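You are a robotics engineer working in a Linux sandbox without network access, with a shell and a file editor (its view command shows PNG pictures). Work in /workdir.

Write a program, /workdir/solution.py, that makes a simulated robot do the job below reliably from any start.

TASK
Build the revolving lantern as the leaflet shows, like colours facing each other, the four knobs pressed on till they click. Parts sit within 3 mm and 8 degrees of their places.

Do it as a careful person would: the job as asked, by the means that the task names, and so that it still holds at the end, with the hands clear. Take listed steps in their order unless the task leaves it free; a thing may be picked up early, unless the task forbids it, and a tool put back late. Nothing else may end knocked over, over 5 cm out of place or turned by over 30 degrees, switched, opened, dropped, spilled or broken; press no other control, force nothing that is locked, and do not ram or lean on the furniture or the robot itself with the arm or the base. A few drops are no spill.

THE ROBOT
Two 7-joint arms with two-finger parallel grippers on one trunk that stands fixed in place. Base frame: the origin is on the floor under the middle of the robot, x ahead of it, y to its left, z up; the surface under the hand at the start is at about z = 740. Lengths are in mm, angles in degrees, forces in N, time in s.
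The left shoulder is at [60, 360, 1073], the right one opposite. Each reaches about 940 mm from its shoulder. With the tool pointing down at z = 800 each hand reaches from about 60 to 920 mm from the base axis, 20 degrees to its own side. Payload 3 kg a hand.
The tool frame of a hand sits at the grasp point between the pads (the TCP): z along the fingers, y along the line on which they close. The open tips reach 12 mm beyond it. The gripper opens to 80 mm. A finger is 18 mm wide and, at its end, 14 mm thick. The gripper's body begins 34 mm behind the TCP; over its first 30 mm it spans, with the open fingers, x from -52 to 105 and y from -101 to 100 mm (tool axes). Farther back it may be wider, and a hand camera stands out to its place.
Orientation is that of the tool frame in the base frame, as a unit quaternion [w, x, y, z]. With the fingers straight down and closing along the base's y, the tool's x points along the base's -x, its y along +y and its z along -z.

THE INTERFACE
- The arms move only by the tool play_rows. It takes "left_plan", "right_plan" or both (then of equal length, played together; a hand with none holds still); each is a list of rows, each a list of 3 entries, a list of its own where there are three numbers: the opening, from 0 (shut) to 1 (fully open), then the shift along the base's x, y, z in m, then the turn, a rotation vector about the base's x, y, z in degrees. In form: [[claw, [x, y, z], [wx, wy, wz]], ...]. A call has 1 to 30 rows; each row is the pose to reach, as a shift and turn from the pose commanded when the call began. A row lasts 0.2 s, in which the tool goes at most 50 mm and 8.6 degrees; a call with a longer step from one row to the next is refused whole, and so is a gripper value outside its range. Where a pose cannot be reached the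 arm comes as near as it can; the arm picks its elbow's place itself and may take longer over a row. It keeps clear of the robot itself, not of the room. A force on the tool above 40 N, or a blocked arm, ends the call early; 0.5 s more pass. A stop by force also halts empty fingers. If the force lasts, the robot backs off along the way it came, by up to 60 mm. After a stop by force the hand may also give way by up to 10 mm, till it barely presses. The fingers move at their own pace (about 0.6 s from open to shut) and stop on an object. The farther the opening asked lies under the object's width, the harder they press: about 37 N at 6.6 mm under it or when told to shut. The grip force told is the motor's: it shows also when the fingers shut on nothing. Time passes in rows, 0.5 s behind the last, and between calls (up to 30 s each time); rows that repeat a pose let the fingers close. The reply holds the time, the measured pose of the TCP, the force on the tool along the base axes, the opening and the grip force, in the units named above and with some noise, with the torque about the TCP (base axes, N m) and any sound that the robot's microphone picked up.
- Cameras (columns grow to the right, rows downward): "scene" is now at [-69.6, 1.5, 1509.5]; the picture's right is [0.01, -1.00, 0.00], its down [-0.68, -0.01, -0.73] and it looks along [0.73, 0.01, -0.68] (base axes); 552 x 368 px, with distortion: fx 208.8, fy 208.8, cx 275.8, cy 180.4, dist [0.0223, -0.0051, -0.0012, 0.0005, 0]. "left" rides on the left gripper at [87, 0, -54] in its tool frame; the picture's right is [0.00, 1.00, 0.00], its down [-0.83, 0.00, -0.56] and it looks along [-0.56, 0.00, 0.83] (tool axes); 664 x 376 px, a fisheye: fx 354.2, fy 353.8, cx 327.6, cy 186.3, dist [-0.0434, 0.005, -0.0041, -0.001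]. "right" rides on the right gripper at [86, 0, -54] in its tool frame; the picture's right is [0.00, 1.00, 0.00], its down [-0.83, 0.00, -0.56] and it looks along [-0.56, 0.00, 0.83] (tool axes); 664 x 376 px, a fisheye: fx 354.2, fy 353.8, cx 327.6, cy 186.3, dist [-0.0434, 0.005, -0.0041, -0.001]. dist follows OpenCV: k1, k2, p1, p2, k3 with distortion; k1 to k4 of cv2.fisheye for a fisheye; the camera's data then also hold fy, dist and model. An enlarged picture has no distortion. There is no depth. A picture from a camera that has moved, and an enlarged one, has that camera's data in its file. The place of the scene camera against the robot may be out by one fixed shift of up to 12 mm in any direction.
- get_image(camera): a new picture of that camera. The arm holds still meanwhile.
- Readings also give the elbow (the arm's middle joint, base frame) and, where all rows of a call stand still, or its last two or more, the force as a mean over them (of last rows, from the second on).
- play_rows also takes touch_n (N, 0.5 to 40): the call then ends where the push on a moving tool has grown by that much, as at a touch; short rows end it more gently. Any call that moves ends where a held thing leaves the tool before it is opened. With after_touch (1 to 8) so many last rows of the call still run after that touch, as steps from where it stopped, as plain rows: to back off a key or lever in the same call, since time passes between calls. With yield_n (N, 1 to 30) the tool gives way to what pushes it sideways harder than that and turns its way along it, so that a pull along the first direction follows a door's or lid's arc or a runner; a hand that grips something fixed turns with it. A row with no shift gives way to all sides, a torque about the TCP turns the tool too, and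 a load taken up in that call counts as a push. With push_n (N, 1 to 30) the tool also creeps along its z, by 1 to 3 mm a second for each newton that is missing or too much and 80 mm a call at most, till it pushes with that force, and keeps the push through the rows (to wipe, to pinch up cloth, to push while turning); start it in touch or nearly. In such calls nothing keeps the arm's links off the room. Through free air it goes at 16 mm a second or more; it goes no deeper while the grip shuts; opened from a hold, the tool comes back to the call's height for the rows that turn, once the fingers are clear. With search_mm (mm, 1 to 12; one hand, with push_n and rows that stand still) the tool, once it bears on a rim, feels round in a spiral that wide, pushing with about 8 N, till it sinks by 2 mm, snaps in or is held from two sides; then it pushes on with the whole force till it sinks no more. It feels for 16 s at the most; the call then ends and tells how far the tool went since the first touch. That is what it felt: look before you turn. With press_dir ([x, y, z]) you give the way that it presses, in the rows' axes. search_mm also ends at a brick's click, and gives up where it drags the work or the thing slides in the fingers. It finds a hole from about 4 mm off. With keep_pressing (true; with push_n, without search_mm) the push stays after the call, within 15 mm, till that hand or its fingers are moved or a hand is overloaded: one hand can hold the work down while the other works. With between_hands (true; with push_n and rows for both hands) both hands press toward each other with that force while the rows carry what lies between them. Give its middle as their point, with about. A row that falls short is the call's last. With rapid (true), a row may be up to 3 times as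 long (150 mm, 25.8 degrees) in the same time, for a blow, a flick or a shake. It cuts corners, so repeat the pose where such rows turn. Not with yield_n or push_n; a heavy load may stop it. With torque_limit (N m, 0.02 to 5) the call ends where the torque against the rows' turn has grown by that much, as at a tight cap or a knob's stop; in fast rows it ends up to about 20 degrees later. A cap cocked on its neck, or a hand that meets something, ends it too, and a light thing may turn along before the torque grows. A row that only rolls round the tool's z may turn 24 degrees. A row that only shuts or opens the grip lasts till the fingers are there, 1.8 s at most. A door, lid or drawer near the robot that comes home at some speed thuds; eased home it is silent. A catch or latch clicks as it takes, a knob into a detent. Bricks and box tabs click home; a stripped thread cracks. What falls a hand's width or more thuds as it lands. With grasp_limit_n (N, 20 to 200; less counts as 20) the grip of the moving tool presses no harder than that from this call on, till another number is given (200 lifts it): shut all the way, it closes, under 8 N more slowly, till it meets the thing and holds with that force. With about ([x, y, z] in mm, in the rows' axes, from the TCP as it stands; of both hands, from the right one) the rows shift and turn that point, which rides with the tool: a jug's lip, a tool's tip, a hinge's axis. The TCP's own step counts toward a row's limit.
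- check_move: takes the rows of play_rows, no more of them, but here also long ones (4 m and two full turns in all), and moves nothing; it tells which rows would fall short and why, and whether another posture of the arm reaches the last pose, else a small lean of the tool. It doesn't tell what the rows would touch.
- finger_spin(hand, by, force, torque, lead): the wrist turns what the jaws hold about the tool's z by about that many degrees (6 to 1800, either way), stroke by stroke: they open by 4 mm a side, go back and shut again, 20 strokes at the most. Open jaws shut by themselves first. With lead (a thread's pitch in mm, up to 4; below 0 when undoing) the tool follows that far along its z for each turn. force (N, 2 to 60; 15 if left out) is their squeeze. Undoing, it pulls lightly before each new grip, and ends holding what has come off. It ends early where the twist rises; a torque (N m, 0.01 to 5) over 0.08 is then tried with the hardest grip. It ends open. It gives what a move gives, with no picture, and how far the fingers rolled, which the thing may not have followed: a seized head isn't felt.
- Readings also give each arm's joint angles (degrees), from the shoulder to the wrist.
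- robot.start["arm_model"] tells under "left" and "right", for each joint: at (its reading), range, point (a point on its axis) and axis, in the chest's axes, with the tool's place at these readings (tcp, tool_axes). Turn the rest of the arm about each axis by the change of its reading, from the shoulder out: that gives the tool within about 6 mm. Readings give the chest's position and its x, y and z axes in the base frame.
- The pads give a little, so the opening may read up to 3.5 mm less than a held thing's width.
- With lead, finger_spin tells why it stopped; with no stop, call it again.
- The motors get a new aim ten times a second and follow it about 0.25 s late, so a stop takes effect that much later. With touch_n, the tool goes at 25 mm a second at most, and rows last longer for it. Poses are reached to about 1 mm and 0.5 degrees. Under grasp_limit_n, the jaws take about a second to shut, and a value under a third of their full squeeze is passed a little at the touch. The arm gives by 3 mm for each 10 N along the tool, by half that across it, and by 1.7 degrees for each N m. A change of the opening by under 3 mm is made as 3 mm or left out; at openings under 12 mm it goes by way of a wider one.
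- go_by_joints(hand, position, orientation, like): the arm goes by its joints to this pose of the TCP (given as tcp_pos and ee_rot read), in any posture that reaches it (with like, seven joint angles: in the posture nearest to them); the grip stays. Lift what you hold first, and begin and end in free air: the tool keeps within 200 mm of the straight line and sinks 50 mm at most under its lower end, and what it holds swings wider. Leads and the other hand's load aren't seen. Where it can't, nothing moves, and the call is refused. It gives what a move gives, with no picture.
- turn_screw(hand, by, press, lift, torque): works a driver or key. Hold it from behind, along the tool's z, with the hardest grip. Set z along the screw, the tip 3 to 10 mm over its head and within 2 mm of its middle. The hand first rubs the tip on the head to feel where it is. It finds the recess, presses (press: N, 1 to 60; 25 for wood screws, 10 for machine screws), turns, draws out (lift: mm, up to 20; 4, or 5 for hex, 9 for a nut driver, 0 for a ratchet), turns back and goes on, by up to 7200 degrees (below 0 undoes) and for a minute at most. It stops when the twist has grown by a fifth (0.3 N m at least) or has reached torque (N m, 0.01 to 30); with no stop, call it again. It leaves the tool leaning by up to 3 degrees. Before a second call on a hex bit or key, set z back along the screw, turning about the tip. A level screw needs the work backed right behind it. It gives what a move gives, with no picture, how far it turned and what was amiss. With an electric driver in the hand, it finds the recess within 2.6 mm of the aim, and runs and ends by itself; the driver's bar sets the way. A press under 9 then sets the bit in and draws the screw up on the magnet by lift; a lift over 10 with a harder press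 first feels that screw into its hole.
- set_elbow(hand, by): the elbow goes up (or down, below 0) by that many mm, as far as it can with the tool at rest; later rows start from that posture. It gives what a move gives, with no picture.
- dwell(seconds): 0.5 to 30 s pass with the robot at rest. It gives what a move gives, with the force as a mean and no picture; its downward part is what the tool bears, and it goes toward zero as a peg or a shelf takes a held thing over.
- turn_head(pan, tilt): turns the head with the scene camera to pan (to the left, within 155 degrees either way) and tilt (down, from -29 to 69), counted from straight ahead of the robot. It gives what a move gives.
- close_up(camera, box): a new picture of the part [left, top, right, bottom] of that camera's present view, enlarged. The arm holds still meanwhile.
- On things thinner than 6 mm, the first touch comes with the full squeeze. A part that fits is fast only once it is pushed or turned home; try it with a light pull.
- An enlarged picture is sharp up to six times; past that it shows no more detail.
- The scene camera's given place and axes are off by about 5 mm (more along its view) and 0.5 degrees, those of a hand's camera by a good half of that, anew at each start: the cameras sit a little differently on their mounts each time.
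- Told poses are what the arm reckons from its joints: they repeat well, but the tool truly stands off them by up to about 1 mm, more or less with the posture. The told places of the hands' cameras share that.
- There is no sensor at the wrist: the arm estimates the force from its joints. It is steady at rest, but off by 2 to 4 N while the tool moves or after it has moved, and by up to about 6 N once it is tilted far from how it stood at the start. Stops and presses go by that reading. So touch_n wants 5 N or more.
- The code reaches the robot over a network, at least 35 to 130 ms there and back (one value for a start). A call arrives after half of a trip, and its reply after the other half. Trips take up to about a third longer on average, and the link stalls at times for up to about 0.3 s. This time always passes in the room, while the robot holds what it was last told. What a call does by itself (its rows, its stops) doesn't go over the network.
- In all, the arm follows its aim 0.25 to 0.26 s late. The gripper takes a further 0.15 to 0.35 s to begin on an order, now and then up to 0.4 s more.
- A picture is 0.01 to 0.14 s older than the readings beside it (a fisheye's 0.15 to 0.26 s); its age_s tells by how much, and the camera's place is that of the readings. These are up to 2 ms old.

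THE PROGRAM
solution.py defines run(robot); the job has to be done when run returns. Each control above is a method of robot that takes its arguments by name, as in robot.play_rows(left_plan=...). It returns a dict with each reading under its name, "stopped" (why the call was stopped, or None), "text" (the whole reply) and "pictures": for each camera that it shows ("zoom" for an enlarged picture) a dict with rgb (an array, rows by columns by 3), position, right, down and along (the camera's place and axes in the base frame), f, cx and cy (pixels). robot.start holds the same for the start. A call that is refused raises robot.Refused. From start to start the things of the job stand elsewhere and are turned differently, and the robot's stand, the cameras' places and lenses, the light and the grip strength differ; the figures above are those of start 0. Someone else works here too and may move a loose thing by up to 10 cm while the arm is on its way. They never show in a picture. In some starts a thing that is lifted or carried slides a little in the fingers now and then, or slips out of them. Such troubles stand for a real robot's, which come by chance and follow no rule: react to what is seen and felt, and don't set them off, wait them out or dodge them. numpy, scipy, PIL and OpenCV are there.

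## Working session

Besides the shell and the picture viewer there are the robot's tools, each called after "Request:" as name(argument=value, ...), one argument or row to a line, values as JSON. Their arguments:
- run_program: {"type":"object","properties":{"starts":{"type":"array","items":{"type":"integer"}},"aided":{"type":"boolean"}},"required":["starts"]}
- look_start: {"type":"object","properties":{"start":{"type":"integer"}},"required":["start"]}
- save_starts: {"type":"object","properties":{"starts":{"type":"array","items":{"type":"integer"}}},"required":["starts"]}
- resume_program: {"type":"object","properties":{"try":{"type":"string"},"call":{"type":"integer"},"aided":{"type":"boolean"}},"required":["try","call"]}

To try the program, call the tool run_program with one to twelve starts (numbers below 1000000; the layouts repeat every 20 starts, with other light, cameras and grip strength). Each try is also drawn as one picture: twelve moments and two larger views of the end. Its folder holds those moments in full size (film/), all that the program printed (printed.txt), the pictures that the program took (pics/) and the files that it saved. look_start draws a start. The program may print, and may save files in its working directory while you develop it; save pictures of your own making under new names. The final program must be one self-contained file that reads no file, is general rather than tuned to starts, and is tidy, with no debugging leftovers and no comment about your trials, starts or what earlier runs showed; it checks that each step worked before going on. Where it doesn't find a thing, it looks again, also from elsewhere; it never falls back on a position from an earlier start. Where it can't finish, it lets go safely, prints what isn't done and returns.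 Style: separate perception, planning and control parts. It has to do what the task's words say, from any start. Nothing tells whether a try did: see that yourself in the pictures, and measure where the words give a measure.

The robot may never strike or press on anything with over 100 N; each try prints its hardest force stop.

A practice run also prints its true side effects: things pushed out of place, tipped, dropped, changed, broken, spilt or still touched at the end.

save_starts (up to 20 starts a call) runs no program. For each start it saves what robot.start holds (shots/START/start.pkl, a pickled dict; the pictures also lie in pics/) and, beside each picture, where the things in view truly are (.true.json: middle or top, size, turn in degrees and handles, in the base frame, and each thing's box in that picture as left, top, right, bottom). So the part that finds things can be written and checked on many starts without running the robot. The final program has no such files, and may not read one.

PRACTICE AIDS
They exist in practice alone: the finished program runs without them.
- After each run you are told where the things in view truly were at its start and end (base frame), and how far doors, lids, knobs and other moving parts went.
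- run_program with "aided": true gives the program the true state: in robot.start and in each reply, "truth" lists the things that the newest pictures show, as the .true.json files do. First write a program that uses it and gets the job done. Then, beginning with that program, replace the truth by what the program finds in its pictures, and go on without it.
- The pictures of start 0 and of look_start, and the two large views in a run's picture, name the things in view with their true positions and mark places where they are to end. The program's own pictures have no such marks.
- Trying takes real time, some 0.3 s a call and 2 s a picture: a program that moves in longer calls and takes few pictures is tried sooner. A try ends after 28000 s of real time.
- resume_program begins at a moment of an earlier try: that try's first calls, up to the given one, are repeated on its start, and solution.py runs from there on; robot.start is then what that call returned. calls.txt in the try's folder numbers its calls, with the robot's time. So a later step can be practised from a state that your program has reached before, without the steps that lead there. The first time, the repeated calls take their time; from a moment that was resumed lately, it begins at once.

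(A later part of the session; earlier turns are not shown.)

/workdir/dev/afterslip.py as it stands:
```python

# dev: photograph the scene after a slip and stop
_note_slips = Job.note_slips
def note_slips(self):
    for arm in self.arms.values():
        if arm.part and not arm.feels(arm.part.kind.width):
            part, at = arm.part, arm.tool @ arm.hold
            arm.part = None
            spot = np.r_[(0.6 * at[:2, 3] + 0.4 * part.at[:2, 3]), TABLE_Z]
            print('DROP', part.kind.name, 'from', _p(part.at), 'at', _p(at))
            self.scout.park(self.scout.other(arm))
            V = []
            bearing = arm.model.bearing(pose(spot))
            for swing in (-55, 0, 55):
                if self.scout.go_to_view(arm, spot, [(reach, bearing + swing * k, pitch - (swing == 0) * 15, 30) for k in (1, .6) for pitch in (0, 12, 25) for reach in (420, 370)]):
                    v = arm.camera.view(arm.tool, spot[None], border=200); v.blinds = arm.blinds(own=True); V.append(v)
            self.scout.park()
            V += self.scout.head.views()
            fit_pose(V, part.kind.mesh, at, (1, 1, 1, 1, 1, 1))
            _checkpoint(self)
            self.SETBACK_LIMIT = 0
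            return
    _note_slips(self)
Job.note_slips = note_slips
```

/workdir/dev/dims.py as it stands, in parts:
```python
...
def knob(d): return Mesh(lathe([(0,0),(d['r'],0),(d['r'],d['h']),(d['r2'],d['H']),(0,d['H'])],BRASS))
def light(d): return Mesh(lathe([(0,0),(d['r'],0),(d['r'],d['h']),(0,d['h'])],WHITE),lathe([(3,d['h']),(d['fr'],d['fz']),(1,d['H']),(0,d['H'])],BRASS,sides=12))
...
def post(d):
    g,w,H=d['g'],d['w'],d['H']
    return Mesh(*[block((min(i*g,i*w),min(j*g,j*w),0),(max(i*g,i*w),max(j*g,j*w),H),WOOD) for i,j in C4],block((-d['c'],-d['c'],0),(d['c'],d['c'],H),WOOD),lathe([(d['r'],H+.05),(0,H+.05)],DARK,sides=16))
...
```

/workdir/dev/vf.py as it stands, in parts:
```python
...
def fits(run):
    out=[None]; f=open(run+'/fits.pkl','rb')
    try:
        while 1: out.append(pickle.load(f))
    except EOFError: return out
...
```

Request:
run_program(
  starts=[5,7,11,13,14,15,16,17,18,19,6,20],
)

```text
start 5: the program ran to its end; ended at 1365 s after 863 calls; force stops 0; side effects: none; picture: runs/023_start5/film.png
truly, at the start (base frame, mm): lantern base middle [793.0, 68.0, 824.0], turned -76.0 degrees; lantern post middle [821.0, 469.0, 814.0], turned -76.0 degrees; lantern panel middle [810.0, -106.0, 808.0], turned 31.0 degrees; lantern post middle [834.0, 416.0, 814.0], turned -76.0 degrees; lantern panel middle [836.0, -150.0, 808.0], turned 31.0 degrees; lantern post middle [847.0, 364.0, 814.0], turned -76.0 degrees; lantern panel middle [859.0, -189.0, 808.0], turned 31.0 degrees; lantern post middle [861.0, 312.0, 814.0], turned -76.0 degrees; lantern panel middle [885.0, -233.0, 808.0], turned 31.0 degrees; tea light middle [610.0, 269.0, 757.0], turned -129.0 degrees; tea light middle [613.0, 379.0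, 757.0], turned -70.0 degrees; lantern spindle middle [874.0, 260.0, 798.0], turned -76.0 degrees; shadow wheel middle [721.0, 299.0, 771.0], turned -87.0 degrees; lantern top middle [638.0, -197.0, 762.0], turned -103.0 degrees; lantern knob middle [596.0, 145.0, 751.0], turned -88.0 degrees; lantern knob middle [559.0, 143.0, 751.0], turned -102.0 degrees
truly, at the end (base frame, mm): lantern base middle [688.0, 20.0, 824.0], turned -81.0 degrees; lantern post middle [634.0, -54.0, 824.0], turned -80.0 degrees; lantern panel middle [753.0, 31.0, 825.0], turned 98.0 degrees; lantern post middle [615.0, 75.0, 824.0], turned 9.0 degrees; lantern panel middle [679.0, 84.0, 825.0], turned 9.0 degrees; lantern post middle [762.0, -35.0, 824.0], turned -80.0 degrees; lantern panel middle [624.0, 12.0, 825.0], turned 98.0 degrees; lantern post middle [743.0, 94.0, 824.0], turned -170.0 degrees; lantern panel middle [699.0, -45.0, 825.0], turned 8.0 degrees; tea light middle [694.0, -15.0, 779.0], turned 165.0 degrees; tea light middle [683.0, 55.0, 779.0], turned 29.0 degrees; lantern spindle middle [688.0, 20.0, 808.0], turned -114.0 degrees; shadow wheel middle [688.0, 20.0, 838.0], turned -154.0 degrees; lantern top middle [689.0, 20.0, 908.0], turned -81.0 degrees; lantern knob middle [614.0, 75.0, 907.0], turned -83.0 degrees; lantern knob middle [634.0, -54.0, 907.0], turned -136.0 degrees
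Setback: the red panel would not go in
Setback: the knob would not go in
Setback: the knob would not go in
Setback: the knob would not go in
calls 863 cpu 139 wall 2069

start 7: the program ran to its end; ended at 683 s after 374 calls; force stops 0; side effects: none; picture: runs/023_start7/film.png
truly, at the start (base frame, mm): lantern base middle [741.0, 77.0, 824.0], turned -81.0 degrees; lantern post middle [824.0, 459.0, 814.0], turned -84.0 degrees; lantern panel middle [827.0, -159.0, 808.0], turned 4.0 degrees; lantern post middle [829.0, 405.0, 814.0], turned -84.0 degrees; lantern panel middle [832.0, -210.0, 808.0], turned 4.0 degrees; lantern post middle [834.0, 352.0, 814.0], turned -84.0 degrees; lantern panel middle [835.0, -255.0, 808.0], turned 4.0 degrees; lantern post middle [839.0, 298.0, 814.0], turned -84.0 degrees; lantern panel middle [839.0, -306.0, 808.0], turned 4.0 degrees; tea light middle [555.0, 212.0, 757.0], turned -92.0 degrees; tea light middle [630.0, 238.0, 757.0], turned -93.0 degrees; lantern spindle middle [844.0, 244.0, 798.0], turned -84.0 degrees; shadow wheel middle [718.0, 271.0, 771.0], turned -95.0 degrees; lantern top middle [664.0, -255.0, 762.0], turned -84.0 degrees; lantern knob middle [609.0, 180.0, 751.0], turned -67.0 degrees; lantern knob middle [563.0, 127.0, 751.0], turned -120.0 degrees
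truly, at the end (base frame, mm): lantern base middle [703.0, 20.0, 824.0], turned -91.0 degrees; lantern post middle [637.0, -43.0, 824.0], turned -89.0 degrees; lantern panel middle [768.0, 20.0, 825.0], turned 89.0 degrees; lantern post middle [639.0, 86.0, 824.0], turned 1.0 degrees; lantern panel middle [704.0, 86.0, 825.0], turned -1.0 degrees; lantern post middle [767.0, -45.0, 824.0], turned -91.0 degrees; lantern panel middle [639.0, 22.0, 825.0], turned 89.0 degrees; lantern post middle [769.0, 84.0, 824.0], turned 180.0 degrees; lantern panel middle [702.0, -44.0, 825.0], turned -1.0 degrees; tea light middle [704.0, 56.0, 779.0], turned 13.0 degrees; tea light middle [703.0, -15.0, 779.0], turned -169.0 degrees; lantern spindle middle [703.0, 20.0, 808.0], turned -135.0 degrees; shadow wheel middle [703.0, 20.0, 838.0], turned 174.0 degrees; lantern top middle [704.0, 20.0, 908.0], turned -91.0 degrees; lantern knob middle [603.0, 204.0, 748.0], turned 149.0 degrees; lantern knob middle [563.0, 127.0, 751.0], turned -120.0 degrees
Setback: the knob slipped out of the left hand
DROP knob from [609.9 180.7 740.0|-15.0 t0.0] at [609.7 180.3 774.5|-14.9 t0.5]
calls 374 cpu 78 wall 819

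start 11: the program ran to its end; ended at 1067 s after 662 calls; force stops 0; side effects: none; picture: runs/023_start11/film.png
truly, at the start (base frame, mm): lantern base middle [740.0, 22.0, 824.0], turned -126.0 degrees; lantern post middle [850.0, 432.0, 814.0], turned -93.0 degrees; lantern panel middle [829.0, -148.0, 808.0], turned 9.0 degrees; lantern post middle [847.0, 378.0, 814.0], turned -93.0 degrees; lantern panel middle [837.0, -199.0, 808.0], turned 9.0 degrees; lantern post middle [844.0, 324.0, 814.0], turned -93.0 degrees; lantern panel middle [844.0, -243.0, 808.0], turned 9.0 degrees; lantern post middle [841.0, 270.0, 814.0], turned -93.0 degrees; lantern panel middle [853.0, -294.0, 808.0], turned 9.0 degrees; tea light middle [631.0, 250.0, 757.0], turned -121.0 degrees; tea light middle [597.0, 348.0, 757.0], turned -56.0 degrees; lantern spindle middle [838.0, 216.0, 798.0], turned -93.0 degrees; shadow wheel middle [747.0, 246.0, 771.0], turned -93.0 degrees; lantern top middle [643.0, -214.0, 762.0], turned -76.0 degrees; lantern knob middle [603.0, 174.0, 751.0], turned -85.0 degrees; lantern knob middle [567.0, 107.0, 751.0], turned -52.0 degrees
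truly, at the end (base frame, mm): lantern base middle [716.0, 15.0, 824.0], turned -127.0 degrees; lantern post middle [625.0, 1.0, 824.0], turned -128.0 degrees; lantern panel middle [768.0, -24.0, 825.0], turned 53.0 degrees; lantern post middle [703.0, 105.0, 824.0], turned -126.0 degrees; lantern panel middle [755.0, 66.0, 825.0], turned -37.0 degrees; lantern post middle [729.0, -76.0, 824.0], turned -126.0 degrees; lantern panel middle [664.0, 53.0, 825.0], turned 53.0 degrees; lantern post middle [807.0, 28.0, 824.0], turned -127.0 degrees; lantern panel middle [677.0, -38.0, 825.0], turned -37.0 degrees; tea light middle [695.0, -14.0, 779.0], turned 127.0 degrees; tea light middle [737.0, 43.0, 779.0], turned -2.0 degrees; lantern spindle middle [716.0, 14.0, 808.0], turned -172.0 degrees; shadow wheel middle [716.0, 14.0, 838.0], turned -130.0 degrees; lantern top middle [716.0, 14.0, 908.0], turned 53.0 degrees; lantern knob middle [702.0, 106.0, 907.0], turned -94.0 degrees; lantern knob middle [625.0, 2.0, 907.0], turned -60.0 degrees
Setback: the knob would not go in
calls 662 cpu 96 wall 1584

start 13: the program ran to its end; ended at 1088 s after 595 calls; force stops 0; side effects: none; picture: runs/023_start13/film.png
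truly, at the start (base frame, mm): lantern base middle [795.0, 65.0, 824.0], turned -106.0 degrees; lantern post middle [903.0, 482.0, 814.0], turned -102.0 degrees; lantern panel middle [828.0, -128.0, 808.0], turned 8.0 degrees; lantern post middle [892.0, 429.0, 814.0], turned -102.0 degrees; lantern panel middle [835.0, -179.0, 808.0], turned 8.0 degrees; lantern post middle [881.0, 376.0, 814.0], turned -102.0 degrees; lantern panel middle [841.0, -223.0, 808.0], turned 8.0 degrees; lantern post middle [870.0, 323.0, 814.0], turned -102.0 degrees; lantern panel middle [849.0, -274.0, 808.0], turned 8.0 degrees; tea light middle [575.0, 269.0, 757.0], turned -84.0 degrees; tea light middle [689.0, 398.0, 757.0], turned -92.0 degrees; lantern spindle middle [860.0, 270.0, 798.0], turned -102.0 degrees; shadow wheel middle [726.0, 294.0, 771.0], turned -75.0 degrees; lantern top middle [663.0, -186.0, 762.0], turned -92.0 degrees; lantern knob middle [640.0, 164.0, 751.0], turned -115.0 degrees; lantern knob middle [637.0, 51.0, 751.0], turned -75.0 degrees
truly, at the end (base frame, mm): lantern base middle [721.0, 33.0, 824.0], turned -114.0 degrees; lantern post middle [636.0, 1.0, 824.0], turned -116.0 degrees; lantern panel middle [781.0, 6.0, 825.0], turned 65.0 degrees; lantern post middle [689.0, 119.0, 824.0], turned -115.0 degrees; lantern panel middle [749.0, 91.0, 825.0], turned -24.0 degrees; lantern post middle [754.0, -53.0, 824.0], turned -114.0 degrees; lantern panel middle [663.0, 60.0, 825.0], turned 66.0 degrees; lantern post middle [807.0, 65.0, 824.0], turned -112.0 degrees; lantern panel middle [695.0, -26.0, 825.0], turned -24.0 degrees; tea light middle [707.0, 0.0, 779.0], turned 177.0 degrees; tea light middle [736.0, 65.0, 779.0], turned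 -26.0 degrees; lantern spindle middle [721.0, 34.0, 808.0], turned -160.0 degrees; shadow wheel middle [722.0, 33.0, 838.0], turned -114.0 degrees; lantern top middle [722.0, 33.0, 908.0], turned -114.0 degrees; lantern knob middle [689.0, 119.0, 907.0], turned -125.0 degrees; lantern knob middle [807.0, 66.0, 907.0], turned -72.0 degrees
Setback: the knob is not where it stood
calls 595 cpu 92 wall 1275

start 14: the program ran to its end; ended at 113 s after 61 calls; force stops 0; side effects: none; picture: runs/023_start14/film.png
truly, at the start (base frame, mm): lantern base middle [767.0, 14.0, 824.0], turned -75.0 degrees; lantern post middle [835.0, 482.0, 814.0], turned -73.0 degrees; lantern panel middle [851.0, -166.0, 808.0], turned -1.0 degrees; lantern post middle [850.0, 430.0, 814.0], turned -73.0 degrees; lantern panel middle [850.0, -218.0, 808.0], turned -1.0 degrees; lantern post middle [866.0, 378.0, 814.0], turned -73.0 degrees; lantern panel middle [850.0, -262.0, 808.0], turned -1.0 degrees; lantern post middle [881.0, 327.0, 814.0], turned -73.0 degrees; lantern panel middle [849.0, -314.0, 808.0], turned -1.0 degrees; tea light middle [589.0, 200.0, 757.0], turned -64.0 degrees; tea light middle [601.0, 359.0, 757.0], turned -89.0 degrees; lantern spindle middle [896.0, 275.0, 798.0], turned -73.0 degrees; shadow wheel middle [737.0, 232.0, 771.0], turned -98.0 degrees; lantern top middle [663.0, -244.0, 762.0], turned -67.0 degrees; lantern knob middle [641.0, 190.0, 751.0], turned -108.0 degrees; lantern knob middle [573.0, 104.0, 751.0], turned -69.0 degrees
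truly, at the end (base frame, mm): lantern base middle [767.0, 14.0, 824.0], turned -75.0 degrees; lantern post middle [835.0, 482.0, 814.0], turned -73.0 degrees; lantern panel middle [851.0, -166.0, 808.0], turned -1.0 degrees; lantern post middle [850.0, 430.0, 814.0], turned -73.0 degrees; lantern panel middle [850.0, -218.0, 808.0], turned -1.0 degrees; lantern post middle [866.0, 378.0, 814.0], turned -73.0 degrees; lantern panel middle [850.0, -262.0, 808.0], turned -1.0 degrees; lantern post middle [881.0, 327.0, 814.0], turned -73.0 degrees; lantern panel middle [849.0, -314.0, 808.0], turned -1.0 degrees; tea light middle [589.0, 200.0, 757.0], turned -64.0 degrees; tea light middle [601.0, 359.0, 757.0], turned -89.0 degrees; lantern spindle middle [896.0, 275.0, 798.0], turned -73.0 degrees; shadow wheel middle [737.0, 232.0, 771.0], turned -98.0 degrees; lantern top middle [663.0, -244.0, 762.0], turned -67.0 degrees; lantern knob middle [641.0, 190.0, 751.0], turned -108.0 degrees; lantern knob middle [573.0, 104.0, 751.0], turned -69.0 degrees
Setback: the knob slipped out of the right hand
DROP knob from [628.1 17.8 740.0|30.0 t0.0] at [560.4 -20.8 809.1|29.9 t0.4]
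calls 61 cpu 19 wall 131

start 15: the program ran to its end; ended at 328 s after 179 calls; force stops 0; side effects: none; picture: runs/023_start15/film.png
truly, at the start (base frame, mm): lantern base middle [715.0, 47.0, 824.0], turned -87.0 degrees; lantern post middle [842.0, 415.0, 814.0], turned -95.0 degrees; lantern panel middle [909.0, -174.0, 808.0], turned -32.0 degrees; lantern post middle [838.0, 361.0, 814.0], turned -95.0 degrees; lantern panel middle [882.0, -218.0, 808.0], turned -32.0 degrees; lantern post middle [833.0, 307.0, 814.0], turned -95.0 degrees; lantern panel middle [858.0, -256.0, 808.0], turned -32.0 degrees; lantern post middle [828.0, 253.0, 814.0], turned -95.0 degrees; lantern panel middle [831.0, -300.0, 808.0], turned -32.0 degrees; tea light middle [610.0, 238.0, 757.0], turned -57.0 degrees; tea light middle [644.0, 339.0, 757.0], turned -91.0 degrees; lantern spindle middle [824.0, 199.0, 798.0], turned -95.0 degrees; shadow wheel middle [732.0, 210.0, 771.0], turned -90.0 degrees; lantern top middle [652.0, -198.0, 762.0], turned -82.0 degrees; lantern knob middle [572.0, 157.0, 751.0], turned -123.0 degrees; lantern knob middle [579.0, 97.0, 751.0], turned -68.0 degrees
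truly, at the end (base frame, mm): lantern base middle [716.0, 13.0, 824.0], turned -87.0 degrees; lantern post middle [842.0, 415.0, 814.0], turned -95.0 degrees; lantern panel middle [909.0, -174.0, 808.0], turned -32.0 degrees; lantern post middle [838.0, 361.0, 814.0], turned -95.0 degrees; lantern panel middle [882.0, -218.0, 808.0], turned -32.0 degrees; lantern post middle [833.0, 307.0, 814.0], turned -95.0 degrees; lantern panel middle [858.0, -256.0, 808.0], turned -32.0 degrees; lantern post middle [828.0, 253.0, 814.0], turned -94.0 degrees; lantern panel middle [831.0, -300.0, 808.0], turned -32.0 degrees; tea light middle [717.0, -22.0, 779.0], turned -129.0 degrees; tea light middle [715.0, 49.0, 779.0], turned 2.0 degrees; lantern spindle middle [716.0, 14.0, 808.0], turned -133.0 degrees; shadow wheel middle [716.0, 13.0, 838.0], turned -149.0 degrees; lantern top middle [652.0, -198.0, 762.0], turned -82.0 degrees; lantern knob middle [572.0, 157.0, 751.0], turned -123.0 degrees; lantern knob middle [580.0, 0.0, 751.0], turned -67.0 degrees
Setback: the post slipped out of the left hand
DROP post from [829.1 253.4 752.0|85.1 t0.0] at [829.7 253.0 814.5|85.2 t0.4]
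calls 179 cpu 33 wall 313

start 16: the program ran to its end; ended at 445 s after 237 calls; force stops 0; side effects: none; picture: runs/023_start16/film.png
truly, at the start (base frame, mm): lantern base middle [798.0, 51.0, 824.0], turned -117.0 degrees; lantern post middle [845.0, 496.0, 814.0], turned -89.0 degrees; lantern panel middle [866.0, -164.0, 808.0], turned -16.0 degrees; lantern post middle [846.0, 442.0, 814.0], turned -89.0 degrees; lantern panel middle [851.0, -214.0, 808.0], turned -16.0 degrees; lantern post middle [848.0, 388.0, 814.0], turned -89.0 degrees; lantern panel middle [839.0, -256.0, 808.0], turned -16.0 degrees; lantern post middle [849.0, 334.0, 814.0], turned -89.0 degrees; lantern panel middle [824.0, -306.0, 808.0], turned -16.0 degrees; tea light middle [604.0, 250.0, 757.0], turned -106.0 degrees; tea light middle [731.0, 375.0, 757.0], turned -70.0 degrees; lantern spindle middle [850.0, 280.0, 798.0], turned -89.0 degrees; shadow wheel middle [732.0, 261.0, 771.0], turned -97.0 degrees; lantern top middle [641.0, -229.0, 762.0], turned -79.0 degrees; lantern knob middle [610.0, 194.0, 751.0], turned -60.0 degrees; lantern knob middle [556.0, -12.0, 751.0], turned -92.0 degrees
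truly, at the end (base frame, mm): lantern base middle [731.0, 22.0, 824.0], turned -111.0 degrees; lantern post middle [669.0, 336.0, 750.0], turned -170.0 degrees; lantern panel middle [866.0, -164.0, 808.0], turned -16.0 degrees; lantern post middle [694.0, 106.0, 824.0], turned -113.0 degrees; lantern panel middle [851.0, -214.0, 808.0], turned -16.0 degrees; lantern post middle [768.0, -62.0, 824.0], turned -111.0 degrees; lantern panel middle [839.0, -256.0, 808.0], turned -16.0 degrees; lantern post middle [815.0, 59.0, 824.0], turned -112.0 degrees; lantern panel middle [824.0, -306.0, 808.0], turned -16.0 degrees; tea light middle [718.0, -11.0, 779.0], turned 158.0 degrees; tea light middle [744.0, 56.0, 779.0], turned 14.0 degrees; lantern spindle middle [731.0, 22.0, 808.0], turned -157.0 degrees; shadow wheel middle [732.0, 22.0, 838.0], turned -103.0 degrees; lantern top middle [641.0, -229.0, 762.0], turned -79.0 degrees; lantern knob middle [610.0, 194.0, 751.0], turned -60.0 degrees; lantern knob middle [556.0, -12.0, 751.0], turned -92.0 degrees
Setback: the post slipped out of the left hand
DROP post from [844.6 495.7 752.0|0.9 t0.2] at [748.0 245.6 940.4|-9.8 t0.0]
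calls 237 cpu 48 wall 481

start 17: the program ran to its end; ended at 416 s after 191 calls; force stops 0; side effects: none; picture: runs/023_start17/film.png
truly, at the start (base frame, mm): lantern base middle [753.0, 12.0, 824.0], turned -96.0 degrees; lantern post middle [848.0, 417.0, 814.0], turned -76.0 degrees; lantern panel middle [830.0, -163.0, 808.0], turned 11.0 degrees; lantern post middle [861.0, 364.0, 814.0], turned -76.0 degrees; lantern panel middle [840.0, -213.0, 808.0], turned 11.0 degrees; lantern post middle [875.0, 312.0, 814.0], turned -76.0 degrees; lantern panel middle [849.0, -257.0, 808.0], turned 11.0 degrees; lantern post middle [888.0, 259.0, 814.0], turned -76.0 degrees; lantern panel middle [859.0, -308.0, 808.0], turned 11.0 degrees; tea light middle [622.0, 202.0, 757.0], turned -62.0 degrees; tea light middle [640.0, 293.0, 757.0], turned -118.0 degrees; lantern spindle middle [901.0, 207.0, 798.0], turned -76.0 degrees; shadow wheel middle [756.0, 287.0, 771.0], turned -89.0 degrees; lantern top middle [642.0, -246.0, 762.0], turned -112.0 degrees; lantern knob middle [661.0, 151.0, 751.0], turned -64.0 degrees; lantern knob middle [619.0, 67.0, 751.0], turned -102.0 degrees
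truly, at the end (base frame, mm): lantern base middle [729.0, 1.0, 824.0], turned -98.0 degrees; lantern post middle [848.0, 417.0, 814.0], turned -76.0 degrees; lantern panel middle [830.0, -163.0, 808.0], turned 11.0 degrees; lantern post middle [861.0, 364.0, 814.0], turned -76.0 degrees; lantern panel middle [840.0, -213.0, 808.0], turned 11.0 degrees; lantern post middle [875.0, 312.0, 814.0], turned -76.0 degrees; lantern panel middle [849.0, -257.0, 808.0], turned 11.0 degrees; lantern post middle [888.0, 259.0, 814.0], turned -76.0 degrees; lantern panel middle [859.0, -308.0, 808.0], turned 11.0 degrees; tea light middle [724.0, -35.0, 779.0], turned -153.0 degrees; tea light middle [733.0, 36.0, 779.0], turned -36.0 degrees; lantern spindle middle [901.0, 207.0, 798.0], turned -76.0 degrees; shadow wheel middle [756.0, 287.0, 771.0], turned -89.0 degrees; lantern top middle [642.0, -246.0, 762.0], turned -112.0 degrees; lantern knob middle [661.0, 151.0, 751.0], turned -64.0 degrees; lantern knob middle [601.0, 80.0, 751.0], turned -103.0 degrees
Setback: the spindle is not where it stood
Setback: the spindle is not where it stood
Setback: no grasp serves for the spindle
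Setback: no grasp serves for the spindle
Setback: not found: spindle
Setback: no grasp serves for the spindle
calls 191 cpu 63 wall 378

start 18: the program ran to its end; ended at 907 s after 539 calls; force stops 0; side effects: moon panel3 is still touched; picture: runs/023_start18/film.png
truly, at the start (base frame, mm): lantern base middle [789.0, 60.0, 824.0], turned -71.0 degrees; lantern post middle [855.0, 467.0, 814.0], turned -96.0 degrees; lantern panel middle [904.0, -162.0, 808.0], turned -27.0 degrees; lantern post middle [849.0, 414.0, 814.0], turned -96.0 degrees; lantern panel middle [881.0, -208.0, 808.0], turned -27.0 degrees; lantern post middle [843.0, 360.0, 814.0], turned -96.0 degrees; lantern panel middle [861.0, -248.0, 808.0], turned -27.0 degrees; lantern post middle [838.0, 306.0, 814.0], turned -96.0 degrees; lantern panel middle [838.0, -294.0, 808.0], turned -27.0 degrees; tea light middle [610.0, 266.0, 757.0], turned -104.0 degrees; tea light middle [592.0, 330.0, 757.0], turned -112.0 degrees; lantern spindle middle [832.0, 252.0, 798.0], turned -96.0 degrees; shadow wheel middle [715.0, 294.0, 771.0], turned -58.0 degrees; lantern top middle [689.0, -202.0, 762.0], turned -90.0 degrees; lantern knob middle [575.0, 197.0, 751.0], turned -104.0 degrees; lantern knob middle [594.0, 98.0, 751.0], turned -90.0 degrees
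truly, at the end (base frame, mm): lantern base middle [670.0, 34.0, 824.0], turned -68.0 degrees; lantern post middle [634.0, -50.0, 824.0], turned -68.0 degrees; lantern panel middle [729.0, 60.0, 825.0], turned 112.0 degrees; lantern post middle [586.0, 70.0, 824.0], turned 112.0 degrees; lantern panel middle [882.0, -204.0, 808.0], turned -27.0 degrees; lantern post middle [754.0, -2.0, 824.0], turned -158.0 degrees; lantern panel middle [411.0, -520.0, 1036.0], turned 0.0 degrees; lantern post middle [706.0, 119.0, 824.0], turned -158.0 degrees; lantern panel middle [839.0, -290.0, 808.0], turned -27.0 degrees; tea light middle [683.0, 1.0, 779.0], turned -157.0 degrees; tea light middle [656.0, 67.0, 779.0], turned 0.0 degrees; lantern spindle middle [670.0, 34.0, 808.0], turned 157.0 degrees; shadow wheel middle [670.0, 33.0, 838.0], turned -126.0 degrees; lantern top middle [689.0, -202.0, 762.0], turned -90.0 degrees; lantern knob middle [575.0, 197.0, 751.0], turned -104.0 degrees; lantern knob middle [542.0, 139.0, 751.0], turned -90.0 degrees
Setback: the red panel would not go in
Setback: the red panel would not go in
Setback: the red panel does not sit in the fingers as it should
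Setback: the red panel does not sit in the fingers as it should
Setback: the red panel does not sit in the fingers as it should
Setback: the red panel does not sit in the fingers as it should
calls 539 cpu 131 wall 1426

start 19: the program ran to its end; ended at 732 s after 369 calls; force stops 0; side effects: none; picture: runs/023_start19/film.png
truly, at the start (base frame, mm): lantern base middle [751.0, 20.0, 824.0], turned -58.0 degrees; lantern post middle [849.0, 478.0, 814.0], turned -91.0 degrees; lantern panel middle [818.0, -164.0, 808.0], turned 3.0 degrees; lantern post middle [848.0, 424.0, 814.0], turned -91.0 degrees; lantern panel middle [821.0, -215.0, 808.0], turned 3.0 degrees; lantern post middle [846.0, 370.0, 814.0], turned -91.0 degrees; lantern panel middle [823.0, -259.0, 808.0], turned 3.0 degrees; lantern post middle [845.0, 316.0, 814.0], turned -91.0 degrees; lantern panel middle [825.0, -311.0, 808.0], turned 3.0 degrees; tea light middle [568.0, 158.0, 757.0], turned -109.0 degrees; tea light middle [573.0, 347.0, 757.0], turned -56.0 degrees; lantern spindle middle [844.0, 262.0, 798.0], turned -91.0 degrees; shadow wheel middle [760.0, 298.0, 771.0], turned -90.0 degrees; lantern top middle [648.0, -207.0, 762.0], turned -85.0 degrees; lantern knob middle [627.0, 194.0, 751.0], turned -114.0 degrees; lantern knob middle [685.0, 172.0, 751.0], turned -116.0 degrees
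truly, at the end (base frame, mm): lantern base middle [651.0, 17.0, 824.0], turned -40.0 degrees; lantern post middle [658.0, -75.0, 824.0], turned -40.0 degrees; lantern panel middle [692.0, 66.0, 825.0], turned -41.0 degrees; lantern post middle [559.0, 10.0, 824.0], turned -130.0 degrees; lantern panel middle [821.0, -215.0, 808.0], turned 3.0 degrees; lantern post middle [743.0, 23.0, 824.0], turned -130.0 degrees; lantern panel middle [823.0, -259.0, 808.0], turned 3.0 degrees; lantern post middle [644.0, 108.0, 824.0], turned -130.0 degrees; lantern panel middle [825.0, -311.0, 808.0], turned 3.0 degrees; tea light middle [678.0, -7.0, 779.0], turned -135.0 degrees; tea light middle [624.0, 40.0, 779.0], turned 83.0 degrees; lantern spindle middle [651.0, 17.0, 808.0], turned -175.0 degrees; shadow wheel middle [652.0, 17.0, 838.0], turned -146.0 degrees; lantern top middle [648.0, -207.0, 762.0], turned -85.0 degrees; lantern knob middle [627.0, 194.0, 751.0], turned -114.0 degrees; lantern knob middle [699.0, 200.0, 751.0], turned -116.0 degrees
Setback: the red panel does not sit in its place
Setback: the red panel is not where it stood
Setback: the red panel is not where it stood
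Setback: the red panel is not where it stood
Setback: the left hand met something on its way down
Setback: the left hand met something on its way down
calls 369 cpu 74 wall 724

start 6: the program ran to its end; ended at 155 s after 83 calls; force stops 0; side effects: none; picture: runs/023_start6/film.png
truly, at the start (base frame, mm): lantern base middle [721.0, 20.0, 824.0], turned -99.0 degrees; lantern post middle [846.0, 456.0, 814.0], turned -84.0 degrees; lantern panel middle [815.0, -183.0, 808.0], turned 19.0 degrees; lantern post middle [852.0, 402.0, 814.0], turned -84.0 degrees; lantern panel middle [832.0, -232.0, 808.0], turned 19.0 degrees; lantern post middle [857.0, 349.0, 814.0], turned -84.0 degrees; lantern panel middle [846.0, -274.0, 808.0], turned 19.0 degrees; lantern post middle [863.0, 295.0, 814.0], turned -84.0 degrees; lantern panel middle [863.0, -322.0, 808.0], turned 19.0 degrees; tea light middle [601.0, 255.0, 757.0], turned -101.0 degrees; tea light middle [640.0, 379.0, 757.0], turned -63.0 degrees; lantern spindle middle [869.0, 241.0, 798.0], turned -84.0 degrees; shadow wheel middle [745.0, 264.0, 771.0], turned -105.0 degrees; lantern top middle [632.0, -233.0, 762.0], turned -102.0 degrees; lantern knob middle [681.0, 155.0, 751.0], turned -76.0 degrees; lantern knob middle [603.0, 182.0, 751.0], turned -69.0 degrees
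truly, at the end (base frame, mm): lantern base middle [721.0, 20.0, 824.0], turned -99.0 degrees; lantern post middle [846.0, 456.0, 814.0], turned -84.0 degrees; lantern panel middle [815.0, -183.0, 808.0], turned 19.0 degrees; lantern post middle [852.0, 402.0, 814.0], turned -84.0 degrees; lantern panel middle [832.0, -232.0, 808.0], turned 19.0 degrees; lantern post middle [857.0, 349.0, 814.0], turned -84.0 degrees; lantern panel middle [846.0, -274.0, 808.0], turned 19.0 degrees; lantern post middle [863.0, 295.0, 814.0], turned -84.0 degrees; lantern panel middle [863.0, -322.0, 808.0], turned 19.0 degrees; tea light middle [717.0, -16.0, 779.0], turned 176.0 degrees; tea light middle [625.0, 256.0, 758.0], turned -65.0 degrees; lantern spindle middle [869.0, 241.0, 798.0], turned -84.0 degrees; shadow wheel middle [745.0, 264.0, 771.0], turned -105.0 degrees; lantern top middle [632.0, -233.0, 762.0], turned -102.0 degrees; lantern knob middle [681.0, 155.0, 751.0], turned -76.0 degrees; lantern knob middle [603.0, 182.0, 751.0], turned -69.0 degrees
Setback: the tea light slipped out of the left hand
DROP tea light from [638.3 378.5 740.0|0.0 t0.0] at [670.5 260.2 943.1|30.1 t0.4]
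calls 83 cpu 23 wall 164

start 20: the program ran to its end; ended at 244 s after 126 calls; force stops 0; side effects: none; picture: runs/023_start20/film.png
truly, at the start (base frame, mm): lantern base middle [743.0, 8.0, 824.0], turned -90.0 degrees; lantern post middle [916.0, 428.0, 814.0], turned -112.0 degrees; lantern panel middle [869.0, -160.0, 808.0], turned -20.0 degrees; lantern post middle [896.0, 378.0, 814.0], turned -112.0 degrees; lantern panel middle [852.0, -209.0, 808.0], turned -20.0 degrees; lantern post middle [876.0, 327.0, 814.0], turned -112.0 degrees; lantern panel middle [837.0, -251.0, 808.0], turned -20.0 degrees; lantern post middle [856.0, 277.0, 814.0], turned -112.0 degrees; lantern panel middle [819.0, -299.0, 808.0], turned -20.0 degrees; tea light middle [636.0, 272.0, 757.0], turned -93.0 degrees; tea light middle [686.0, 369.0, 757.0], turned -106.0 degrees; lantern spindle middle [836.0, 227.0, 798.0], turned -112.0 degrees; shadow wheel middle [721.0, 255.0, 771.0], turned -94.0 degrees; lantern top middle [650.0, -246.0, 762.0], turned -106.0 degrees; lantern knob middle [554.0, 85.0, 751.0], turned -127.0 degrees; lantern knob middle [624.0, 14.0, 751.0], turned -101.0 degrees
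truly, at the end (base frame, mm): lantern base middle [705.0, 43.0, 824.0], turned -86.0 degrees; lantern post middle [916.0, 428.0, 814.0], turned -112.0 degrees; lantern panel middle [869.0, -160.0, 808.0], turned -20.0 degrees; lantern post middle [896.0, 378.0, 814.0], turned -112.0 degrees; lantern panel middle [852.0, -209.0, 808.0], turned -20.0 degrees; lantern post middle [876.0, 327.0, 814.0], turned -112.0 degrees; lantern panel middle [837.0, -251.0, 808.0], turned -20.0 degrees; lantern post middle [856.0, 277.0, 814.0], turned -112.0 degrees; lantern panel middle [819.0, -299.0, 808.0], turned -20.0 degrees; tea light middle [708.0, 7.0, 779.0], turned -164.0 degrees; tea light middle [685.0, 370.0, 757.0], turned -104.0 degrees; lantern spindle middle [836.0, 227.0, 798.0], turned -112.0 degrees; shadow wheel middle [721.0, 255.0, 771.0], turned -94.0 degrees; lantern top middle [650.0, -246.0, 762.0], turned -106.0 degrees; lantern knob middle [554.0, 85.0, 751.0], turned -127.0 degrees; lantern knob middle [559.0, -20.0, 751.0], turned -71.0 degrees
Setback: the tea light slipped out of the left hand
DROP tea light from [687.2 369.9 740.0|-0.0 t0.0] at [686.8 369.9 769.8|0.2 t0.2]
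calls 126 cpu 25 wall 241
```

```bash
cd /workdir
echo "== 19"; ./sb 023_start19 8 1; echo "== 17"; ./sb 023_start17 6 3; echo "== 18"; ./sb 023_start18 42 1
```

```text
== 19
   F202 red panel [297, 298] sup 0.82 d (-1.4 1.5 -0.5 0.5 0.6 0.2) [692.0 67.3 880.5|-40.9 t0.9]
   sink right [692.8 66.7 873.4|139.5 t15.6] -6
    #299 R n16 c0.00 (0.0 0.0 -119.9) touch=7.0 > (693.5 66.9 872.7) w3.4 F(2 1 3) STOP
 #300 R n1 c0.20 (0.0 0.0 0.0) > (692.5 66.6 872.7) w16.4 F(2 0 2)
 #301 R n5 c0.20 (0.0 0.0 35.2) > (692.6 66.4 908.1) w16.4 F(2 1 3)
 F203 lantern [302, 303] sup 0.62 d (0.0 -0.3 0.0 0 0 -0.4) [651.5 16.7 740.0|49.0 t0.0]
 F206 red panel [302, 303] sup 0.10 d (-0.2 -0.2 0 0.3 -0.2 0.2) [694.0 65.5 767.0|-40.9 t0.3]
 F207 red panel [302, 303] sup 0.00 d (-0.2 -0.1 -0.1 0.4 -0.2 0.4) [694.0 65.6 766.9|-40.6 t0.5]
 SETBACK the red panel does not sit in its place
== 17
add spindle [0.0 0.0 22.0|0.0 t0.0]
 relay spindle
  pick left spindle[902.5 207.6 752.0|14.0 t0.0] pitch 40 g[ 0.  0. 80.] ease 0.86/0.99
   #129 L n16 c0.20 (151.7 161.0 129.5) > (884.9 198.1 951.5) w17.1 F(-1 1 0)
   F66 spindle [130] sup 0.00 d (0.4 1.1 -0.2 0.0 0 0) [902.9 208.7 751.8|29.0 t0.1]
   F67 spindle [130] sup 0.00 d (1.0 1.4 -0.1 0.3 -0.4 0) [903.5 209.1 751.9|29.0 t0.5]
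   SETBACK the spindle is not where it stood
--
 relay spindle
  pick left spindle[902.1 207.5 752.0|28.8 t0.0] pitch 40 g[ 0.  0. 80.] ease 0.88/0.99
   #136 R n13 c1.00 (156.3 290.9 2.9) > (586.0 -229.1 1083.1) w79.8 F(-1 -1 4)
   #137 L n20 c0.20 (454.9 -341.9 -128.0) > (884.9 197.9 951.6) w17.1 F(-1 -0 -1)
   F68 spindle [138] sup 0.00 d (1.0 1.1 0 0.1 0 0) [903.1 208.6 752.0|28.8 t0.1]
   F69 spindle [138] sup 0.00 d (1.6 1.5 0 0.3 -0.4 0) [903.7 209.0 752.0|28.8 t0.5]
   SETBACK the spindle is not where it stood
--
look_round
 #139 L n18 c0.20 (-454.9 342.0 128.3) > (430.0 539.5 1079.7) w17.1 F(1 -2 1)
 #140 R n11 c1.00 (-156.1 -290.8 -2.9) > (430.2 -520.2 1079.8) w79.8 F(0 -0 3)
== CK 142 built 2 t0
add spindle [0.0 0.0 22.0|0.0 t0.0]
 relay spindle
  SETBACK no grasp serves for the spindle
== 18
   F274 red panel [382, 383] sup 0.78 d (1.1 -1.2 0.3 -0.5 -0.3 -0.1) [612.4 7.0 887.9|112.7 t0.9]
   F275 red panel [382, 383] sup 0.78 d (1.2 -1.4 5.0 -0.3 -0.3 -0.1) [612.5 6.8 884.6|112.6 t0.8]
   F276 red panel [382, 383] sup 0.77 d (1.4 -2.0 14.0 -0.9 -0.5 -0.1) [612.8 6.1 883.6|112.6 t1.4]
   #384 R n4 c0.00 (0.0 0.0 2.6) > (609.6 11.2 994.5) w3.4 F(0 -0 -4)
   #385 R n4 c0.00 (-0.9 0.3 0.0) > (608.6 10.9 994.6) w3.4 F(-0 1 -3)
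   sink right [608.8 11.5 871.8|-67.0 t17.3] 114
    #386 R n6 c0.00 (0.0 0.0 -8.8) touch=7.0 > (609.3 10.8 992.7) w3.4 F(-1 2 -1) STOP
    #387 R n5 c0.00 (0.0 0.0 -6.9) touch=7.0 > (609.4 10.9 992.7) w3.4 F(-1 1 -1) STOP
   F277 lantern [388, 389] sup 0.83 d (0.0 0 0 0 0.0 -0.1) [669.9 33.7 740.0|22.6 t0.0]
   F280 red panel [388, 389] sup 0.72 d (0.0 -0.5 -0.4 -0.2 0 0.0) [610.9 6.0 888.0|112.7 t1.2]
   F281 red panel [388, 389] sup 0.73 d (0 -0.4 -1.0 -0.1 0.0 0.0) [610.8 6.1 887.4|112.7 t1.1]
   F282 red panel [388, 389] sup 0.75 d (1.3 -3.5 1.7 -2.3 -0.9 0.0) [612.2 2.8 882.1|112.7 t3.4]
   F283 red panel [388, 389] sup 0.75 d (1.4 -3.7 11.0 -2.6 -1.0 0.0) [612.3 2.5 881.4|112.7 t3.7]
   #390 R n4 c0.00 (0.0 0.0 2.1) > (608.7 11.3 994.0) w3.4 F(-0 0 -2)
   #391 R n4 c0.00 (0.4 -1.1 0.0) > (608.8 10.1 994.2) w3.4 F(0 1 -3)
   sink right [609.4 10.1 871.8|-67.2 t17.3] 114
    #392 R n6 c0.00 (0.0 0.0 -8.4) touch=7.0 > (609.4 10.0 991.3) w3.4 F(1 2 -1) STOP
    #393 R n4 c0.00 (0.0 0.0 -5.5) touch=7.0 > (609.8 10.0 991.2) w3.4 F(0 0 -2) STOP
   F284 lantern [394, 395] sup 0.81 d (0 0.2 0 0 0.0 0.0) [669.9 33.9 740.0|22.6 t0.0]
   F287 red panel [394, 395] sup 0.73 d (0.1 -0.7 -1.0 -0.2 0 0) [611.6 4.7 885.5|112.6 t1.2]
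   F288 red panel [394, 395] sup 0.75 d (-0.1 -0.3 -0.5 0.1 0.1 0) [611.5 5.1 885.9|112.6 t0.9]
   F289 red panel [394, 395] sup 0.80 d (1.2 -3.2 0.8 -1.9 -0.7 -0.1) [612.8 2.0 879.2|112.6 t3.0]
   F290 red panel [394, 395] sup 0.79 d (1.3 -3.4 11.2 -2.2 -0.8 -0.1) [612.9 1.7 879.7|112.6 t3.4]
  #396 R n5 c0.00 (0.0 0.0 23.9) > (608.8 10.6 1014.6) w3.4 F(1 1 -2)
  F291 lantern [397, 398] sup 0.85 d (0.0 0 0 0 0.0 0.0) [670.0 33.9 740.0|22.6 t0.0]
  F294 red panel [397, 398] sup 0.79 d (0 0.6 0 0.1 -0.1 0.0) [610.5 6.3 908.8|112.6 t1.0]
  F295 red panel [397, 398] sup 0.81 d (-0.2 1.1 -1.5 0.6 0.1 0) [610.3 6.8 907.4|112.6 t0.5]
  F296 red panel [397, 398] sup 0.77 d (0.0 0.6 5.4 0.1 0 0) [610.6 6.1 906.3|112.6 t1.0]
  F297 red panel [397, 398] sup 0.76 d (0.4 -0.4 11.6 -0.7 -0.4 0) [611.1 5.0 902.5|112.6 t1.9]
  feel_in right [-65.0 0.0 27.0|90.0 t0.0]
   #399 R n4 c0.00 (-0.2 1.3 0.0) > (608.6 12.0 1014.5) w3.4 F(-1 1 -3)
   sink right [609.0 11.5 872.8|-67.0 t18.6] 114
    #400 R n7 c0.00 (0.0 0.0 -27.7) touch=7.0 > (608.2 11.6 1011.9) w3.4 F(2 -0 -3) STOP
    #401 R n7 c0.00 (0.0 0.0 -25.1) touch=7.0 > (608.7 11.3 1010.5) w3.4 F(1 2 -2) STOP
    #402 R n7 c0.00 (0.0 0.0 -23.7) touch=7.0 > (609.3 11.4 992.3) w3.4 F(0 2 -1) STOP
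    #403 R n4 c0.00 (0.0 0.0 -5.5) touch=7.0 > (609.2 11.6 992.4) w3.4 F(0 -1 0) STOP
   F298 lantern [404, 405] sup 0.83 d (0 0.1 0 0 0 -0.1) [669.9 34.0 740.0|22.5 t0.0]
   F301 red panel [404, 405] sup 0.78 d (0.6 -2.6 -1.6 -0.8 -0.2 0.1) [611.0 6.3 885.0|112.8 t0.8]
   F302 red panel [404, 405] sup 0.81 d (1.2 -4.1 -3.2 -1.3 -0.4 0.1) [611.7 4.8 883.3|112.8 t1.5]
   F303 red panel [404, 405] sup 0.80 d (2.2 -6.5 2.1 -3.2 -1.2 0.1) [612.7 2.4 880.6|112.8 t3.5]
   F304 red panel [404, 405] sup 0.80 d (2.7 -7.7 10.8 -4.0 -1.5 0.1) [613.2 1.2 879.4|112.8 t4.4]
  #406 R n5 c0.00 (0.0 0.0 24.3) > (608.8 11.9 1016.9) w3.4 F(1 2 -5)
  SETBACK the red panel would not go in
```

```bash
cd /workdir && python3 dev/vf.py 023_start19 206 -s410 && cp /tmp/m.png /tmp/m1.png && python3 dev/vf.py 023_start17 66 -s410 && cp /tmp/m.png /tmp/m2.png && python3 dev/vf.py 023_start18 280 -s615 && cp /tmp/m.png /tmp/m3.png && python3 - <<'P'
import cv2,numpy as np
a,b,c=[cv2.imread(f'/tmp/m{k}.png') for k in (1,2,3)]
top=np.hstack([a[:410,:820],b[:410,:410]]); cv2.imwrite('/tmp/m.png',np.vstack([top,c[:615,:1230]]))
P
```

```text
(no output)
```

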